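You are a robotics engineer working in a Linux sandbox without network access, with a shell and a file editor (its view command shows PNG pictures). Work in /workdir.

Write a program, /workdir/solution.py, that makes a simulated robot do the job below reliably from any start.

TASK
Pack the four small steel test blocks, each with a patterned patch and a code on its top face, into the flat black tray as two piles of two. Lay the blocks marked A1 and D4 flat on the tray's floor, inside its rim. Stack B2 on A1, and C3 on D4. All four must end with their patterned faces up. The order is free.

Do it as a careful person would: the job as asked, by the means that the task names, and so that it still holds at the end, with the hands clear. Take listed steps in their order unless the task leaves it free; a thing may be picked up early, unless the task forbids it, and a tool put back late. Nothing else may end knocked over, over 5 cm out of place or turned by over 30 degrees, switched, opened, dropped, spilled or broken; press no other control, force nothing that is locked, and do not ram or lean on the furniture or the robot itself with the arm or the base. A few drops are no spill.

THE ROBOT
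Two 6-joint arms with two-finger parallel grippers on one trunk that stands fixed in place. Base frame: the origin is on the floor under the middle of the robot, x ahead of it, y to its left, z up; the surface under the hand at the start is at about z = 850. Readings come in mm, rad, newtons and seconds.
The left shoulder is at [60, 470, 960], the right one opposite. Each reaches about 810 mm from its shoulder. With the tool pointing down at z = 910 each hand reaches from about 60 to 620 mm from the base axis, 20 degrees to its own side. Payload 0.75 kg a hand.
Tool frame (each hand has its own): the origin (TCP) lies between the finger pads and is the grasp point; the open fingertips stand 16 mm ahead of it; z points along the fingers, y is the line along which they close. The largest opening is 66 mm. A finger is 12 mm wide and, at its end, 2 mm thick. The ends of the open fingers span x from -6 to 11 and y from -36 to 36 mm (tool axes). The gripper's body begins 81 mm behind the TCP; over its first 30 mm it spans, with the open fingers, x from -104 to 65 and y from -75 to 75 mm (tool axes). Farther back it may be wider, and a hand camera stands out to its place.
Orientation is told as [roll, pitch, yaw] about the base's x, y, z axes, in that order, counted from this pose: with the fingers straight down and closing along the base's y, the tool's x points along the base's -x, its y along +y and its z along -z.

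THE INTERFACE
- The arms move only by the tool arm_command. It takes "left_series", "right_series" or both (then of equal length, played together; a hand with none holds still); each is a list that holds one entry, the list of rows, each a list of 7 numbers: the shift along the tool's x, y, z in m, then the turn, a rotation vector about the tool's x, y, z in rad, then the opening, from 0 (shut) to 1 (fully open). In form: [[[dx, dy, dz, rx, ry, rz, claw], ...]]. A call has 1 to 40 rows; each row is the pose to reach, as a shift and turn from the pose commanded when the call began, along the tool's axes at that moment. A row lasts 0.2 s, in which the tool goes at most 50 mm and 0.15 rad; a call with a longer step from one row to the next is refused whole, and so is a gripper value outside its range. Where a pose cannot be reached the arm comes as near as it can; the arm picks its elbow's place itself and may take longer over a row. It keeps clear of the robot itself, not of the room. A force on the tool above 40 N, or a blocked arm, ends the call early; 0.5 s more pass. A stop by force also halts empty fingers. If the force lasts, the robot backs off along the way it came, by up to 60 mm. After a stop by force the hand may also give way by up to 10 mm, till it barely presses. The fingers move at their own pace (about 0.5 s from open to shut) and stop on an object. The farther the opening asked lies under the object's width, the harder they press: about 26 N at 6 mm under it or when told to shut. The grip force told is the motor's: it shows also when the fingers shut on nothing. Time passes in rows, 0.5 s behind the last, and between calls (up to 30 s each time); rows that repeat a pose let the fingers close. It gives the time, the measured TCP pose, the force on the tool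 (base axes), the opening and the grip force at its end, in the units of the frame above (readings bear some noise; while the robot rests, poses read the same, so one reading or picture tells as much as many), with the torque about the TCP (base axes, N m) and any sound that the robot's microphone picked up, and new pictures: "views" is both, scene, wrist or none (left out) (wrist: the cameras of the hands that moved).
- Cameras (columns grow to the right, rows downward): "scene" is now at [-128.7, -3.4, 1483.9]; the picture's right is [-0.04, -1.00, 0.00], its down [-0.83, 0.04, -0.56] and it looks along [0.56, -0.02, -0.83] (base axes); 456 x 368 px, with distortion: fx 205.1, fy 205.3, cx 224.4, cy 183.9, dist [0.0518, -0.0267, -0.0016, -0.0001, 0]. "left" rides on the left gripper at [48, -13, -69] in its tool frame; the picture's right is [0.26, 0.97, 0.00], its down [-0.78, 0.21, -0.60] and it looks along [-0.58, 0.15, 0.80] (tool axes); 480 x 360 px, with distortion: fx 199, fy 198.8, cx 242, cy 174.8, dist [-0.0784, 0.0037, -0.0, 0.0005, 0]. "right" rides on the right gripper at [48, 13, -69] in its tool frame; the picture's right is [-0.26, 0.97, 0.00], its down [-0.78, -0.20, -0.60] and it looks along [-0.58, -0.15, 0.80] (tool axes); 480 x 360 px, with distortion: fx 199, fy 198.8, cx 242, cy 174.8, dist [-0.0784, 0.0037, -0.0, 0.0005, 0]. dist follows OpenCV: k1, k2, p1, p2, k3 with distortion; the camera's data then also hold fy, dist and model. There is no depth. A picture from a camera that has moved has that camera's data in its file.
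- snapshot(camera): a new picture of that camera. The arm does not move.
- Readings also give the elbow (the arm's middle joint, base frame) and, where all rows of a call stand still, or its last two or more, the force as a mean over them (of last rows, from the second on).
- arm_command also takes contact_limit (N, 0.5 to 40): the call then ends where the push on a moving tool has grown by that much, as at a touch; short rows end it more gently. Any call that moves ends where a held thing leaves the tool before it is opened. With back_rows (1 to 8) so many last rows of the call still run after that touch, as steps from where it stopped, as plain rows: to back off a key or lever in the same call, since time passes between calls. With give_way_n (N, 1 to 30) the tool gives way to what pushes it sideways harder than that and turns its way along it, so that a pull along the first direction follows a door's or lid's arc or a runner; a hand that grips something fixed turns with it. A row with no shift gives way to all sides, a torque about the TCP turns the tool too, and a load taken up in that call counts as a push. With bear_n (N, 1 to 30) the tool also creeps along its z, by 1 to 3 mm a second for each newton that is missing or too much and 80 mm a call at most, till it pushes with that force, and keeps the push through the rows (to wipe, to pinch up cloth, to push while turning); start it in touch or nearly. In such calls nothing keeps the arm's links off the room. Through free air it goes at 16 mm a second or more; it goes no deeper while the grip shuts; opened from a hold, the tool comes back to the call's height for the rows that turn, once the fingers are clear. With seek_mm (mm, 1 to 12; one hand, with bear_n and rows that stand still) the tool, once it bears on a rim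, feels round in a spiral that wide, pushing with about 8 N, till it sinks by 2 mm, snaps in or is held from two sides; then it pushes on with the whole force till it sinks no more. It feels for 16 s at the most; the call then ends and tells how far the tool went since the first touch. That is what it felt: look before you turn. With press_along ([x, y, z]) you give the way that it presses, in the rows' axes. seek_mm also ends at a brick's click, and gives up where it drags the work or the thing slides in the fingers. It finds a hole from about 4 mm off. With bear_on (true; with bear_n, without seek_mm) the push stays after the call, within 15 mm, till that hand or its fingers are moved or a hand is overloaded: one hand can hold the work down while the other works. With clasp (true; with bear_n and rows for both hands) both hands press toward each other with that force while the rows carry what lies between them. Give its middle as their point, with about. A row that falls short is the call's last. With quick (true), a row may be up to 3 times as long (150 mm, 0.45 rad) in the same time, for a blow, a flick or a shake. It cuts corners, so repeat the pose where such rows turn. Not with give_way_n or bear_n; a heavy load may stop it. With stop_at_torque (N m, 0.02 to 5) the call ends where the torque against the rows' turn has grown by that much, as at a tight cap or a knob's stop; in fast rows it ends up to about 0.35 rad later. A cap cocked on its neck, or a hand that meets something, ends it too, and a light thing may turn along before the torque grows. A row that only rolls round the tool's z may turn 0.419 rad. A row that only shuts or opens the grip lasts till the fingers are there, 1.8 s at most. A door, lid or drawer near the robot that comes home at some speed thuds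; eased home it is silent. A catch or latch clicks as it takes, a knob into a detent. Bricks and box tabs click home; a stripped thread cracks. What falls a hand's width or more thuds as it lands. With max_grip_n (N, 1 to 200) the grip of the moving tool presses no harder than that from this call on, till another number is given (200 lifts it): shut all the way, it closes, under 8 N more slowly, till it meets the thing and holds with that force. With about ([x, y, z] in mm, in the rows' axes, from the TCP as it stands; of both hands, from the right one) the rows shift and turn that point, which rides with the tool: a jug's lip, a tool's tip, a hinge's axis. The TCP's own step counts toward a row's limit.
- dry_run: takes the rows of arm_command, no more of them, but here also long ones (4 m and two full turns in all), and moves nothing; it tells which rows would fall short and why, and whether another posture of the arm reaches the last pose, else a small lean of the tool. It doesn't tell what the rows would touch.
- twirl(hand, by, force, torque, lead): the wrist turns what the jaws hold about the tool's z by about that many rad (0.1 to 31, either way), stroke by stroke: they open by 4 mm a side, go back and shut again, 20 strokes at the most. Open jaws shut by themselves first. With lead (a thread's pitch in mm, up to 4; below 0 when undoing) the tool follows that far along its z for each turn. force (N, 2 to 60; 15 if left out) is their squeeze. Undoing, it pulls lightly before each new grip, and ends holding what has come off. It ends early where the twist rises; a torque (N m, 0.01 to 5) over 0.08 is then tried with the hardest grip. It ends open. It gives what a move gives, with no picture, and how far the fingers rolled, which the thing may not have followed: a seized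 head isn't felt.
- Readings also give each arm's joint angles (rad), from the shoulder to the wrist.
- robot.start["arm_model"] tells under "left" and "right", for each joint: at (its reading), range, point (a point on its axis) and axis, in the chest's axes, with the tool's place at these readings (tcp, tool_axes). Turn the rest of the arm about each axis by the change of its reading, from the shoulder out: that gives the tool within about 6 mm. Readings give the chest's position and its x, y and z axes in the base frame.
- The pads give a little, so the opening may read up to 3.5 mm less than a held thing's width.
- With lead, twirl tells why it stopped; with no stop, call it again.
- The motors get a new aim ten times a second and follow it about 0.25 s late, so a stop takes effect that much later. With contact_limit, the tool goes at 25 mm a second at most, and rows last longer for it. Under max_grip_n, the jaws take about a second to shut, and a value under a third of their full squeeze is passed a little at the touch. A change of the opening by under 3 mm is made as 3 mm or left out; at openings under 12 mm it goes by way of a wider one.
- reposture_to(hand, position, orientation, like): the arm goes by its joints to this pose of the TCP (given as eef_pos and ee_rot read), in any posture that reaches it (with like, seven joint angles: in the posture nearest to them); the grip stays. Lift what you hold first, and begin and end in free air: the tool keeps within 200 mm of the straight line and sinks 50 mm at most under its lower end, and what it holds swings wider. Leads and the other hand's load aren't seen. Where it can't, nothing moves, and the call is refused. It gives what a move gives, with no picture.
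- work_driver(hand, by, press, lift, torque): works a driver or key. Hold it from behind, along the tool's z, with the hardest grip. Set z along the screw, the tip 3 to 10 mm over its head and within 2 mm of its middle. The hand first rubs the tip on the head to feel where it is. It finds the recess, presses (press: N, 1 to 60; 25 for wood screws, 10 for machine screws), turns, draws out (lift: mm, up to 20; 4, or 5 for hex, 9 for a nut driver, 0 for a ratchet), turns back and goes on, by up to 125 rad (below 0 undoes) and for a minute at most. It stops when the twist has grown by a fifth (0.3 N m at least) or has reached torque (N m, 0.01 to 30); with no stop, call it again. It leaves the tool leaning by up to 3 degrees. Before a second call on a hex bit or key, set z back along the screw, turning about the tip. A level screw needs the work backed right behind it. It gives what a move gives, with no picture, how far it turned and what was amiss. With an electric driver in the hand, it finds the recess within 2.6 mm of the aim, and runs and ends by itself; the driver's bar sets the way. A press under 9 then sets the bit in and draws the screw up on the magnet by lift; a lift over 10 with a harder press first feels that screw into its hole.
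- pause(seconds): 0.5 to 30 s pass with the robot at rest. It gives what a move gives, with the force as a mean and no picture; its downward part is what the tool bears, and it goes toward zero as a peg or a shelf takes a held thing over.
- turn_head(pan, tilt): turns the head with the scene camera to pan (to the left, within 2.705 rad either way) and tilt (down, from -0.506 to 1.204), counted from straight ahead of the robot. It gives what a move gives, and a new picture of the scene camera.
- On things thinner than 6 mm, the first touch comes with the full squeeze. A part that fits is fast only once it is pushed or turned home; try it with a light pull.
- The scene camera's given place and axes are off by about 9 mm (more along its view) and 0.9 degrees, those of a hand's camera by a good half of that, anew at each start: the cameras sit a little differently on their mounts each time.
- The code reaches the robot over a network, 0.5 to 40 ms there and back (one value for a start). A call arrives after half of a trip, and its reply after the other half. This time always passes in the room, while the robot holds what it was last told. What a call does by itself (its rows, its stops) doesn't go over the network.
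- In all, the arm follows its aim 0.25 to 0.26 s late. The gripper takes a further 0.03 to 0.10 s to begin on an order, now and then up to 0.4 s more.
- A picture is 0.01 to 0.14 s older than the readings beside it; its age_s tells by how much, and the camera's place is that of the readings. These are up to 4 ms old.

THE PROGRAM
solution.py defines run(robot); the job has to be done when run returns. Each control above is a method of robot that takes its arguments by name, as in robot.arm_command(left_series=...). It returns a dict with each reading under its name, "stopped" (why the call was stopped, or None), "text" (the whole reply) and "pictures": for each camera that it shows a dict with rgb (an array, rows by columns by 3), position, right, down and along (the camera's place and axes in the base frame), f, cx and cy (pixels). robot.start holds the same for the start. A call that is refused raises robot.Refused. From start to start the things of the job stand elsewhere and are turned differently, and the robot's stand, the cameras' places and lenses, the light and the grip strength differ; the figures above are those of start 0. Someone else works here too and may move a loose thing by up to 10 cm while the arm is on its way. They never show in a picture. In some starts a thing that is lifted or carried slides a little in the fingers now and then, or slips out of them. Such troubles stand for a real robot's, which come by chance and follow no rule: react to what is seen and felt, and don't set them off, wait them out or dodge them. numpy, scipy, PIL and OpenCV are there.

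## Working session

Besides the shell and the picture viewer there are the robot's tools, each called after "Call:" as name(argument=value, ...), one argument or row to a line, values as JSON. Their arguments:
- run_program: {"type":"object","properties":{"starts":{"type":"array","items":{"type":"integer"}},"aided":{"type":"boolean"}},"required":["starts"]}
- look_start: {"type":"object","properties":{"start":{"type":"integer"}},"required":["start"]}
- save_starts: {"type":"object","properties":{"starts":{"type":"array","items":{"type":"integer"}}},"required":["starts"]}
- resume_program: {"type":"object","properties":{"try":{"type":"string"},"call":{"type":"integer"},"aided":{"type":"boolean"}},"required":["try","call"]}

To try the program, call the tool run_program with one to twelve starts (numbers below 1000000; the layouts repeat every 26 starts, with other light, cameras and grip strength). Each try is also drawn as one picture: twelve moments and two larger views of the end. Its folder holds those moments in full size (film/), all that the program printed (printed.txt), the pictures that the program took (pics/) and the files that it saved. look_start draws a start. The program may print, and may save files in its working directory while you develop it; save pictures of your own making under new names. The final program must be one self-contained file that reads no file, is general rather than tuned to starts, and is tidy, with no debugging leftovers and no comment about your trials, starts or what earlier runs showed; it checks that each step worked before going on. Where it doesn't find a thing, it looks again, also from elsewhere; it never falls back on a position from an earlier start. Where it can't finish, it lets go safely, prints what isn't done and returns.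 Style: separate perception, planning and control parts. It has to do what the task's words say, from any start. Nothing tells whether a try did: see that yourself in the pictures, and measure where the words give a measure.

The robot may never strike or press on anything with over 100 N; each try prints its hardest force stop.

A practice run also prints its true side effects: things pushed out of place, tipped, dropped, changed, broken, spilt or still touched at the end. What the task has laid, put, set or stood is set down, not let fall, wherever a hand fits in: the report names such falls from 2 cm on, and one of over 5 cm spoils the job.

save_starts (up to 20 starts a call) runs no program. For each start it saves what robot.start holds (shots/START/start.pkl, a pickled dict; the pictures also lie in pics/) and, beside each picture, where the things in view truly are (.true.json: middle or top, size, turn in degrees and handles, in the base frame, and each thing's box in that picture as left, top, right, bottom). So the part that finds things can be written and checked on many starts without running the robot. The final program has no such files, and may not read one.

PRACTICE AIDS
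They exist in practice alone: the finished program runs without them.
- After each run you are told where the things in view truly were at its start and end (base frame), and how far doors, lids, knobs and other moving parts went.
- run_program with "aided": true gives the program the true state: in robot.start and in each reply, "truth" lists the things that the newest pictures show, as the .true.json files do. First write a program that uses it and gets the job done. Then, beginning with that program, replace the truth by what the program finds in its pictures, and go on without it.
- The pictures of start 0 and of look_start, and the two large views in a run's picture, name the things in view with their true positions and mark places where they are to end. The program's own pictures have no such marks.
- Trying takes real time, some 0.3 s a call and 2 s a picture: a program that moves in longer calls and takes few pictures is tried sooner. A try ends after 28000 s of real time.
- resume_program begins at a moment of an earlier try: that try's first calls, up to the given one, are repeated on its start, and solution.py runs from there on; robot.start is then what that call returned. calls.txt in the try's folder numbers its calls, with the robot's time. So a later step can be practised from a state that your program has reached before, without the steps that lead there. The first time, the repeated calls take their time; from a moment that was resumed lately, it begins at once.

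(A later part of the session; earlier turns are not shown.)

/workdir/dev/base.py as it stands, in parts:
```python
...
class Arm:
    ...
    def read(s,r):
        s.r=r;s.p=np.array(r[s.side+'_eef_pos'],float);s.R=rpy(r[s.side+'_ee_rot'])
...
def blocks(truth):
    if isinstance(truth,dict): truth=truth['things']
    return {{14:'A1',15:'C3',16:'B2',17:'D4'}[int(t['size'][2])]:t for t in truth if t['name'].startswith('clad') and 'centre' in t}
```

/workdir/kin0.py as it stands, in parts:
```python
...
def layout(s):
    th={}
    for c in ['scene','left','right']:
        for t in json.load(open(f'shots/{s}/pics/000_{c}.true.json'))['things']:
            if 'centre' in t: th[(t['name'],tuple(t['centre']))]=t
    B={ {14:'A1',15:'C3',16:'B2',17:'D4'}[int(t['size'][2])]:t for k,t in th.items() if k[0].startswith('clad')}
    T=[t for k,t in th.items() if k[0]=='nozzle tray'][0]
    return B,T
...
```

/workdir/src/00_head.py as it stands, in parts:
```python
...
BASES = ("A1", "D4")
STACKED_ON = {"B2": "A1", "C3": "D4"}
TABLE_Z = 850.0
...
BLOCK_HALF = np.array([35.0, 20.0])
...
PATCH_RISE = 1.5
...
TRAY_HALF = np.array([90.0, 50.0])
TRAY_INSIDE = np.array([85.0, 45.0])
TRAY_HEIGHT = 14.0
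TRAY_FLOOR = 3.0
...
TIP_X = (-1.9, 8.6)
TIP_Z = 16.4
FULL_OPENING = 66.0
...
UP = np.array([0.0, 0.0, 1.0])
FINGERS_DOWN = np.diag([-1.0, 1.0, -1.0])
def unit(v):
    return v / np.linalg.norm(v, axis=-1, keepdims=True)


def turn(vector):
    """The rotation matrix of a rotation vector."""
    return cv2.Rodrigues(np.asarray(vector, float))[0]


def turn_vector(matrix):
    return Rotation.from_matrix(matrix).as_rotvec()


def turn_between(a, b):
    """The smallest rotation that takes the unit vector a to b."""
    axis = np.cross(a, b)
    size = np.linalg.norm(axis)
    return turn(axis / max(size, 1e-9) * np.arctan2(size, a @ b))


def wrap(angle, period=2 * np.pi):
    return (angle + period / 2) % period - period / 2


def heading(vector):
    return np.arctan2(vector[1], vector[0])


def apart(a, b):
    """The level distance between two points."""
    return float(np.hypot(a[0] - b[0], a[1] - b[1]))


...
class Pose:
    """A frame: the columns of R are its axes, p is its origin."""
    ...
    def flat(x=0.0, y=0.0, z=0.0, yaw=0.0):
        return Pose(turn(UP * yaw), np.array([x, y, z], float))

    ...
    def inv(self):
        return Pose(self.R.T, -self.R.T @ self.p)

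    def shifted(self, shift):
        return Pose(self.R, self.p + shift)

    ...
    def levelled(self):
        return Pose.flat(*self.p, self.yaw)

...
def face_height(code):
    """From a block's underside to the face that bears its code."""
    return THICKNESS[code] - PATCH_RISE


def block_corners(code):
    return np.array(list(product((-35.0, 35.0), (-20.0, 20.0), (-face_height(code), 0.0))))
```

View /workdir/view/a.png

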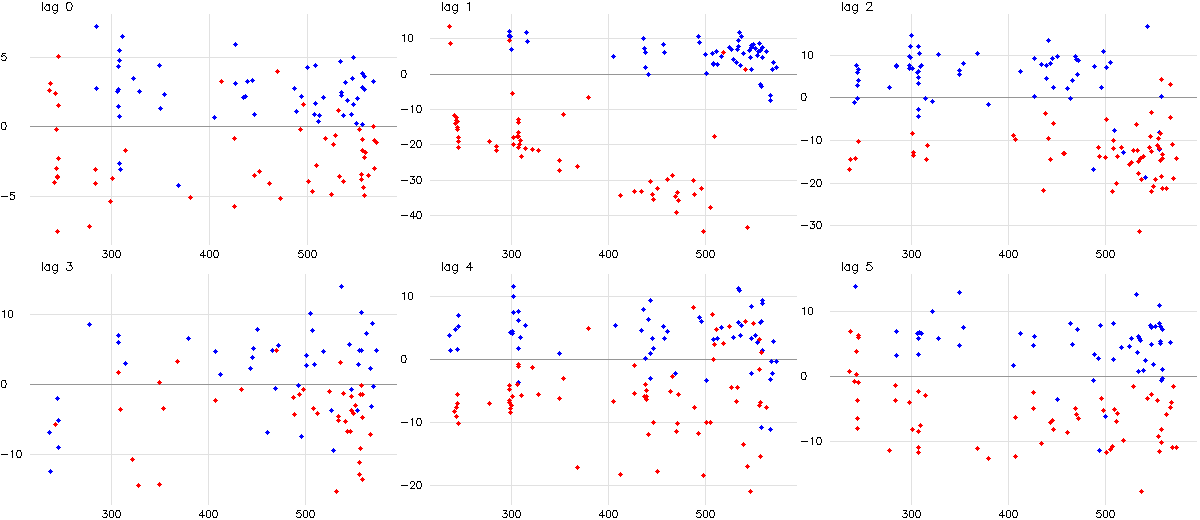

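```bash
cd /workdir; cat > src/20_planning.py <<'E'

# ---------------------------------------------------------------------------------- planning

SHOULDERS = {"left": np.array([60.0, 470.0, 960.0]), "right": np.array([60.0, -470.0, 960.0])}
UPPER_ARM, FOREARM, HAND_LENGTH = 305.8, 300.0, 200.0
TOOL_IN_WRIST = turn([0, np.pi / 2, 0])
# From shoulder to wrist. In a straighter arm the joints' friction reads as a force near the stop limit.
LONGEST_SPAN = 580.0

GRIP_LEANS = np.radians(np.arange(0, 41, 5))
TIP_CLEARANCE = 2.5
OPENINGS = (FULL_OPENING, 56.0, 50.0)
CARRY_CLEARANCE = 17.0
LOWEST_CARRY = 32.0
DETOUR_COST = 1.0
# Where a block can lie in the tray, with a cost: across it by choice, else along it.
SLOTS = [(Pose.flat(end * x, 0, TRAY_FLOOR, yaw + half), cost) for end, half in product((1, -1), (0, np.pi))
         for x, yaw, cost in ((40.0, np.pi / 2, 0.0), (42.0, 0.0, 2.0))]
# The part of the table that is searched, and the part on which a block may be put down for a new grip.
SEARCH_SPOTS = [np.array([x, y, TABLE_Z]) for x, y in product((350, 480, 600, 700), (-360, -130, 100, 300))]
REGRIP_SPOTS = list(product(range(305, 480, 35), range(-420, 260, 35)))


def forearm_axes(azimuth, dip):
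    return turn(UP * azimuth) @ turn([0, dip, 0])


def wrist_offset(side, tool):
    return tool.p - HAND_LENGTH * tool.R[:, 2] - SHOULDERS[side]


def joints_for(side, tool):
    """Azimuth, dip of the upper arm, bend of the elbow and roll, pitch and spin of the wrist."""
    offset = wrist_offset(side, tool)
    span = np.clip(np.linalg.norm(offset), 50.0, UPPER_ARM + FOREARM - 1)
    bend = np.arccos((span ** 2 - UPPER_ARM ** 2 - FOREARM ** 2) / (2 * UPPER_ARM * FOREARM))
    dip = (-np.arctan2(offset[2], np.hypot(*offset[:2]))
           - np.arctan2(FOREARM * np.sin(bend), UPPER_ARM + FOREARM * np.cos(bend)))
    m = forearm_axes(heading(offset), dip + bend).T @ tool.R @ TOOL_IN_WRIST.T
    return np.array([heading(offset), dip, bend, np.arctan2(m[1, 0], -m[2, 0]),
                     np.arccos(np.clip(m[0, 0], -1, 1)), np.arctan2(m[0, 1], m[0, 2])])


def tool_at(side, joints):
    azimuth, dip, bend, roll, pitch, spin = joints
    forearm = forearm_axes(azimuth, dip + bend)
    axes = forearm @ turn([roll, 0, 0]) @ turn([0, pitch, 0]) @ turn([spin, 0, 0]) @ TOOL_IN_WRIST
    wrist = SHOULDERS[side] + UPPER_ARM * forearm_axes(azimuth, dip)[:, 0] + FOREARM * forearm[:, 0]
    return Pose(axes, wrist + HAND_LENGTH * axes[:, 2])


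def effort(side, tool, slack=0.0):
    """Small for a pose that the arm takes with ease, infinite for one beyond its limits."""
    span = np.linalg.norm(wrist_offset(side, tool))
    if not 190 < span < LONGEST_SPAN + slack:
        return np.inf
    azimuth, _, _, roll, pitch, spin = joints_for(side, tool)
    loads = np.abs([max(0, span - 480) / 100, azimuth / 1.7, roll / 1.3, (pitch - 1.27) / 0.83, spin / 2.8])
    return 0.3 * (loads ** 2).sum() if loads[1:].max() < 1 + slack / 150 else np.inf


def tool_axes(yaw, lean=0.0):
    """Fingers down, then leaning away from the camera."""
    return turn(UP * yaw) @ turn([0, -lean, 0]) @ FINGERS_DOWN


def backed(side, tool, distance):
    """The tool drawn back along its fingers, still pointing at the same place but leaning if the reach asks for it."""
    outward = tool.p - SHOULDERS[side]
    axis = unit(np.cross(outward, UP))
    for lean in np.arange(0, 1.0, 0.01):
        axes = turn(axis * lean) @ tool.R
        pose = Pose(axes, tool.p - distance * axes[:, 2])
        if np.linalg.norm(wrist_offset(side, pose)) < LONGEST_SPAN:
            break
    return pose


def vantage(side, spot, distance):
    """A pose from which a hand's camera shows a spot."""
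    return backed(side, Pose(tool_axes(heading(spot - SHOULDERS[side])), np.array(spot, float)), distance)


def nearer_side(spot):
    return min(SHOULDERS, key=lambda side: apart(SHOULDERS[side], spot))


def parking(side):
    return Pose(FINGERS_DOWN, SHOULDERS[side] + [240, 0, 100])


def path(side, start, end, step=30.0):
    """Poses on a straight way, bent in where it leaves the reach; the wrist turns the way its joint allows."""
    def split(tool):
        lean = turn_between(-UP, tool.R[:, 2])
        joints = joints_for(side, tool)
        near = joints[0] - joints[5]
        yaw = near + wrap(heading(lean.T @ -tool.R[:, 0]) - near)
        return np.r_[tool.p, yaw, turn(-UP * yaw) @ turn_vector(lean)]

    def joined(parts):
        tool = Pose(turn(UP * parts[3]) @ turn(parts[4:]) @ FINGERS_DOWN, parts[:3])
        offset = wrist_offset(side, tool)
        excess = max(0, np.linalg.norm(offset) - longest)
        return tool.shifted(-excess * unit(offset * [1, 1, 0]))

    longest = max(LONGEST_SPAN, *(np.linalg.norm(wrist_offset(side, tool)) for tool in (start, end)))
    a, b = split(start), split(end)
    count = int(max(np.linalg.norm(b[:3] - a[:3]) / step, np.linalg.norm(b[3:] - a[3:]) / 0.11)) + 1
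    return [joined(a + (b - a) * k / count) for k in range(1, count + 1)]


@dataclass
class Box:
    """An upright box that stands in the way."""
    pose: Pose
    half: np.ndarray
    top: float

    @staticmethod
    def of_block(code, pose):
        return Box(pose.levelled(), BLOCK_HALF, pose(block_corners(code))[:, 2].max() + PATCH_RISE)

    @staticmethod
    def of_tray(pose):
        return Box(pose, TRAY_HALF, TABLE_Z + TRAY_HEIGHT)

    def gaps(self, points):
        """How far these points lie beside the box."""
        beyond = np.abs((np.atleast_2d(points) - self.pose.p) @ self.pose.R[:, :2]) - self.half
        return np.linalg.norm(np.maximum(beyond, 0), axis=1)


def tray_walls(pose):
    middle, half = (TRAY_HALF + TRAY_INSIDE) / 2, (TRAY_HALF - TRAY_INSIDE) / 2
    return [Box(pose @ Pose.flat(*(end * middle * across)), np.where(across, half, TRAY_HALF), TABLE_Z + TRAY_HEIGHT)
            for end, across in product((1, -1), np.eye(2))]


FOOTPRINT = np.array(list(product(np.linspace(-35, 35, 8), np.linspace(-20, 20, 5), [0.0])))


def hand_points(opening):
    """Points on the fingers, on the body and on the camera, in the tool frame."""
    points = [(x, y, -81) for x in (-104, -50, 0, 65) for y in np.linspace(-75, 75, 7)]
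    points += [(x, y, -62) for x in (40, 60) for y in (-25, 0, 25)]
    for back, side in product((0, 4, 8, 13, 20, 28, 38), (1, -1)):
        xs = np.linspace(TIP_X[0] - 0.35 * back, TIP_X[1] + 0.2 * back, 3)
        points += [(x, side * (opening / 2 + y), TIP_Z - back) for x in xs for y in (0, 2 + 0.43 * back)]
    return np.array(points, float)


HAND_POINTS = {opening: hand_points(opening) for opening in OPENINGS}


def widest_opening(tool, boxes):
    """How far the fingers can be open at this pose with room to spare; None if they do not fit in."""
    for opening, room in zip(OPENINGS, (7.0, 4.0, 2.0)):
        points = tool(HAND_POINTS[opening])
        if points[:, 2].min() > TABLE_Z - 1 and all(
                (box.gaps(points)[points[:, 2] < box.top + 1] > room).all() for box in boxes):
            return opening
    return None


def carry_height(points, boxes):
    """The height of a block's underside on a way through these points."""
    tops = [box.top for box in boxes if box.gaps(points).min() < 55]
    return max([TABLE_Z + LOWEST_CARRY] + [top + CARRY_CLEARANCE for top in tops])


def on_table(code, x, y, yaw):
    return Pose.flat(x, y, TABLE_Z + face_height(code), yaw)


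@dataclass
class Scene:
    """What is known of the table: the tray, the blocks by their codes, and blocks whose code is not read yet."""
    tray: Pose = None
    blocks: dict = field(default_factory=dict)
    packed: set = field(default_factory=set)
    unread: list = field(default_factory=list)
    last_seen: dict = field(default_factory=dict)
    cluttered: list = field(default_factory=list)

    def in_tray(self, pose, margin=0.0):
        return self.tray is not None and Box.of_tray(self.tray).gaps(pose(FOOTPRINT)).min() <= margin

    def move_tray(self, pose):
        """What is packed goes with the tray."""
        if self.tray is not None:
            pose = Pose.flat(*pose.p, self.tray.yaw + wrap(pose.yaw - self.tray.yaw, np.pi))
            for code in self.packed:
                self.blocks[code] = pose @ self.tray.inv() @ self.blocks[code]
        self.tray = pose

    def forget(self, code):
        self.packed.discard(code)
        if code in self.blocks:
            self.last_seen[code] = self.blocks.pop(code).p

    def block_boxes(self, but=()):
        return ([Box.of_block(code, pose) for code, pose in self.blocks.items() if code not in but]
                + [Box.of_block(None, pose) for pose in self.unread])

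    def boxes(self, but=()):
        return self.block_boxes(but) + tray_walls(self.tray)

    def is_free(self, code, place, margin):
        """Whether a block can stand at this place on the table, that far from anything else."""
        boxes = self.block_boxes([code]) + [Box.of_tray(self.tray)] + self.cluttered
        return all(box.gaps(place(FOOTPRINT)).min() > margin for box in boxes)

    def goals(self, code):
        """The poses in which a block counts as packed, each with a cost."""
        rise = Pose.flat(z=face_height(code))
        if code in BASES:
            return [(self.tray @ slot @ rise, cost) for slot, cost in SLOTS]
        if STACKED_ON[code] not in self.packed:
            return []
        base = self.blocks[STACKED_ON[code]].levelled()
        return [(base @ Pose.flat(z=PATCH_RISE, yaw=yaw) @ rise, 0.0) for yaw in (0, np.pi)]

    def free_goals(self, code):
        boxes = self.block_boxes([code, STACKED_ON.get(code)])
        return [(goal, cost) for goal, cost in self.goals(code)
                if all(box.gaps(goal(FOOTPRINT)).min() > 4 for box in boxes)]

    def lies_packed(self, code, pose):
        """Whether a block at this pose lies flat at one of its goals, within the rim."""
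        most_shift, most_turn = (13.0, 0.3) if code in BASES else (6.0, 0.14)
        within = (np.abs((self.tray.inv() @ pose)(FOOTPRINT)[:, :2]) < TRAY_INSIDE + (1 if code in BASES else 7)).all()
        return within and pose.tilt < 0.09 and any(
            apart(goal.p, pose.p) < most_shift and abs(wrap(goal.yaw - pose.yaw)) < most_turn
            and abs(goal.p[2] - pose.p[2]) < 5.5 for goal, _ in self.goals(code))


@dataclass
class Grip:
    """A hand and the pose of a block in its tool frame."""
    side: str
    held: Pose
    cost: float = 0.0

    def tool(self, block):
        return block @ self.held.inv()

    def effort(self, block, slack=0.0):
        """For the block at this pose and lifted to where it is carried."""
        lifted = block.shifted(UP * max(20.0, TABLE_Z + LOWEST_CARRY + 22 - block.p[2]))
        return effort(self.side, self.tool(lifted), slack)


def grips(code):
    """All grips across a block's width, with the pads at its middle and the tips just above its underside."""
    for side, yaw, lean in product(SHOULDERS, (0, np.pi), GRIP_LEANS):
        axes = tool_axes(yaw, lean)
        pad, tip = axes @ [np.mean(TIP_X), 0, TIP_Z - 5], axes @ [TIP_X[1], 0, TIP_Z]
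        tool = Pose(axes, np.array([-pad[0], 0, TIP_CLEARANCE - face_height(code) - tip[2]]))
        yield Grip(side, tool.inv(), 1.5 * lean ** 2 + 0.3 * lean)


def grips_at(scene, code, pose):
    """The grips that can take a block at this pose."""
    boxes = scene.boxes([code])
    costed = (replace(grip, cost=grip.cost + grip.effort(pose)) for grip in grips(code))
    return [grip for grip in costed if grip.cost < np.inf and widest_opening(grip.tool(pose), boxes)]


@dataclass
class Move:
    """One grip and one place: the block's goal or, if not final, a spot for a new grip."""
    grip: Grip
    place: Pose
    final: bool
    cost: float


def cheapest(plans):
    return min((plan for plan in plans if plan and plan.cost < np.inf), key=lambda plan: plan.cost, default=None)


def final_move(scene, code, grip):
    boxes = scene.boxes([code, STACKED_ON.get(code)])
    moves = (Move(grip, goal, True, grip.cost + cost + grip.effort(goal)) for goal, cost in scene.free_goals(code))
    return cheapest(move for move in moves if move.cost < np.inf and widest_opening(grip.tool(move.place), boxes))


def plan_move(scene, code, origin, choices):
    """The best move of a block with one of the given grips: to its goal, or to where another grip gets it there."""
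    best = cheapest(final_move(scene, code, grip) for grip in choices)
    onward = [move for move in (final_move(scene, code, grip) for grip in grips(code)) if move]
    if not choices or (best and best.cost < min(grip.cost for grip in choices) + DETOUR_COST):
        return best
    for (x, y), yaw in product(REGRIP_SPOTS, np.radians(range(0, 360, 30))):
        place = on_table(code, x, y, yaw)
        cost = DETOUR_COST + (apart(origin.p, place.p) + apart(place.p, scene.tray.p)) / 1500
        if (best and cost + min(grip.cost for grip in choices) > best.cost) or not scene.is_free(code, place, 32):
            continue
        first = cheapest(Move(grip, place, False, grip.cost + grip.effort(place, -12)) for grip in choices)
        if first:
            cost += min((move.cost + move.grip.effort(place, -12) for move in onward), default=5.0)
            best = cheapest([best, replace(first, cost=first.cost + cost)])
    return best


@dataclass
class Slide:
    """A block that no grip can take is drawn over the table with the shut fingers on its top."""
    side: str
    lean: float
    shift: np.ndarray
    cost: float

    def tool(self, block):
        axes = tool_axes(heading(block.p - SHOULDERS[self.side]), self.lean)
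        return Pose(axes, block.p + UP * PATCH_RISE - axes @ [TIP_X[1], 0, TIP_Z])


def plan_slide(scene, code):
    """The shortest free slide after which the block is easy to grip."""
    pose, slides = scene.blocks[code], []
    boxes = [box for box in scene.boxes([code]) if box.top > pose.p[2] - face_height(code) + 3]
    room = [min(10.0, box.gaps(pose(FOOTPRINT)).min()) for box in boxes]
    for side, bearing in product(SHOULDERS, np.radians(range(-180, 180, 20))):
        leans = [lean for lean in np.radians(range(0, 51, 5)) if effort(
            side, Slide(side, lean, None, 0).tool(pose).shifted(UP * 15), -10) < np.inf]
        way = turn(UP * (heading(SHOULDERS[side] - pose.p) + bearing))[:, 0]
        for length in range(10, 141, 10) if leans else ():
            moved = pose.shifted(way * length)
            slide = Slide(side, leans[0], way * length, leans[0] + length / 150 + abs(bearing) / 4)
            if effort(side, slide.tool(pose).shifted(slide.shift)) == np.inf or any(
                    box.gaps(moved(FOOTPRINT)).min() < least - 0.5 for box, least in zip(boxes, room)):
                break
            spare = [grip.cost for grip in grips_at(scene, code, moved) if grip.effort(moved, -15) < np.inf]
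            slides.append(replace(slide, cost=slide.cost + min(spare, default=np.inf)))
    return cheapest(slides)
E
cat > dev/t16.py <<'E'
import sys,pickle,glob,time;sys.path.insert(0,'dev');sys.path.insert(0,'.')
exec(open('src/00_head.py').read());exec(open('src/20_planning.py').read())
from kin0 import layout
def lean(g): return round(np.degrees(g.held.tilt))
for s in range(26):
    B,T=layout(s);sc=Scene(Pose.flat(*T['centre'][:2],TABLE_Z,np.radians(T['yaw'])));t0=time.time();o=''
    for k,b in B.items(): sc.blocks[k]=on_table(k,*b['centre'][:2],np.radians(b['yaw'])+np.pi)
    for step in range(14):
        todo=[c for c in BASES if c not in sc.packed] or [c for c in STACKED_ON if c not in sc.packed]
        if not todo: break
        P={c:plan_move(sc,c,sc.blocks[c],grips_at(sc,c,sc.blocks[c])) for c in todo};P={c:m for c,m in P.items() if m}
        if P:
            c=min(P,key=lambda c:P[c].cost);m=P[c];sp=joints_for(m.grip.side,m.grip.tool(m.place))[5];sp0=joints_for(m.grip.side,m.grip.tool(sc.blocks[c]))[5]
            o+=f" {c}{m.grip.side[0].upper()}{lean(m.grip)}"+('*' if abs(sp)>1.7 or abs(sp0)>1.7 else '')+(('' if abs((sc.tray.inv()@m.place).R[0,0])<.5 else '=') if m.final else f'>({m.place.p[0]:.0f},{m.place.p[1]:.0f})')
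            sc.blocks[c]=m.place
            if m.final: assert sc.lies_packed(c,m.place);sc.packed.add(c)
        else:
            for c in todo:
                sl=plan_slide(sc,c)
                if sl: o+=f' {c}slide{sl.side[0]}{np.degrees(sl.lean):.0f}/{np.linalg.norm(sl.shift):.0f}';sc.blocks[c]=sc.blocks[c].shifted(sl.shift);break
            else: o+=' STUCK';break
    print(s,o,f'{time.time()-t0:.0f}s')
E
python3 dev/t16.py
```

```text
0  D4R0 A1R25 C3R10 B2slider35/80 B2R15 4s
1  D4R0 A1R20 C3R0 B2slider40/140 B2R30 2s
2  D4R0 A1R25 B2slider30/100 B2R15 STUCK 2s
3  D4R0 A1R5 C3R5 B2R20 1s
4  D4R0 A1L0>(305,70) A1R15 B2L35*>(305,70) B2R15 C3slider30/110 C3R0 10s
5  D4R0 A1L25 C3R20 B2L40 1s
6  D4R0 A1R15 C3R5 B2R30 1s
7  D4R0 A1L25 C3R5 B2L25 1s
8  D4R0 A1R25 C3R0 B2R35* 1s
9  D4R0 A1R10 B2L35 C3R40* 1s
10  D4R0 A1L20* C3R20* B2R30* 1s
11  D4R0 A1R30* B2L40 C3slider15/60 C3R0 4s
12  D4R0 A1R25* C3R10 B2slider30/120 B2R0 2s
13  D4R0 A1L25 C3R35* B2R40* 1s
14  D4R0 A1L0>(305,35) A1R10 C3R10 B2L15*>(305,35) B2R10 7s
15  D4R0 A1L10>(305,0) A1R10 C3R0 B2slider25/80 B2R10 6s
16  D4R0 A1R15 C3R0 B2R25* 1s
17  D4R5 A1L5>(305,35) A1R15 C3R10 B2slider40/140 B2L20>(305,0) B2R10 9s
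18  A1L10 D4R30* B2L10 STUCK 2s
19  D4R0 A1R25* B2R35* STUCK 1s
20  D4R0 A1L25* B2L35 C3slider30/110 C3R5 2s
21  D4R0 A1R40* C3R35 B2R35 6s
22  D4R0 A1L30 B2slider45/140 B2L35 C3slider15/50 C3R0 3s
23  D4R0 A1L10>(305,0) A1R10 C3R25 B2L25>(340,-35) B2R10 7s
24  D4R0 A1R15 C3R5 STUCK 1s
25  D4R0 A1L25 C3R25 B2slidel20/60 B2L25 3s
```

```bash
cd /workdir; sed -i 's|(pitch - 1.27) / 0.83|(pitch - 1.2) / 0.92|; s|np.arange(0, 41, 5)|np.arange(0, 46, 5)|' src/20_planning.py; python3 dev/t16.py
```

```text
0  D4R0 A1R25 C3R10 B2slider35/110 B2R5 3s
1  D4R0 A1R20 C3R0 B2slider40/120 B2R5 3s
2  D4R0 A1R25 C3R45* B2slider30/100 B2R15 2s
3  D4R0 A1R5 C3R5 B2R20 1s
4  D4R0 A1L0>(305,70) A1R15 B2L35*>(305,70) B2R15 C3slider30/110 C3R0 9s
5  D4R0 A1L25 C3R20 B2L40 1s
6  D4R0 A1R15 C3R5 B2R30 1s
7  D4R0 A1L25 C3R5 B2L25 1s
8  D4R0 A1R25 C3R0 B2R35* 1s
9  D4R0 A1R15 B2L35 C3R40* 1s
10  D4R0 A1L20* C3R20* B2R30* 1s
11  D4R0 A1R30* B2L40 C3slider15/60 C3R0 2s
12  D4R0 A1R25* C3R10 B2slider30/120 B2R0 2s
13  D4R0 A1L25 C3R35* B2R40* 1s
14  D4R0 A1L0>(305,70) A1R15 C3R15 B2L15*>(305,35) B2R10 8s
15  D4R0 A1L10>(305,0) A1R10 C3R0 B2R45* 5s
16  D4R0 A1R15 C3R0 B2R25* 1s
17  D4R10 A1R40 C3R10 B2slider40/140 B2R15 8s
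18  A1L10 D4R30* B2L15 C3slider40/120 C3R30 2s
19  D4R0 A1R25* B2R35* C3slider45/70 C3R25* 2s
20  D4R0 A1L25* B2L35 C3slider30/110 C3R5 2s
21  D4R0 A1R40* C3R35 B2R35 7s
22  D4R0 A1L15>(305,35) A1R10 B2slider45/120 B2R30 C3slider15/50 C3R0 5s
23  D4R0 A1L10>(305,0) A1R10 C3R25 B2L25>(340,-35) B2R10 8s
24  D4R0 A1R15 C3R5 B2R45* 1s
25  D4R0 A1L30 C3R25 B2L45 1s
```

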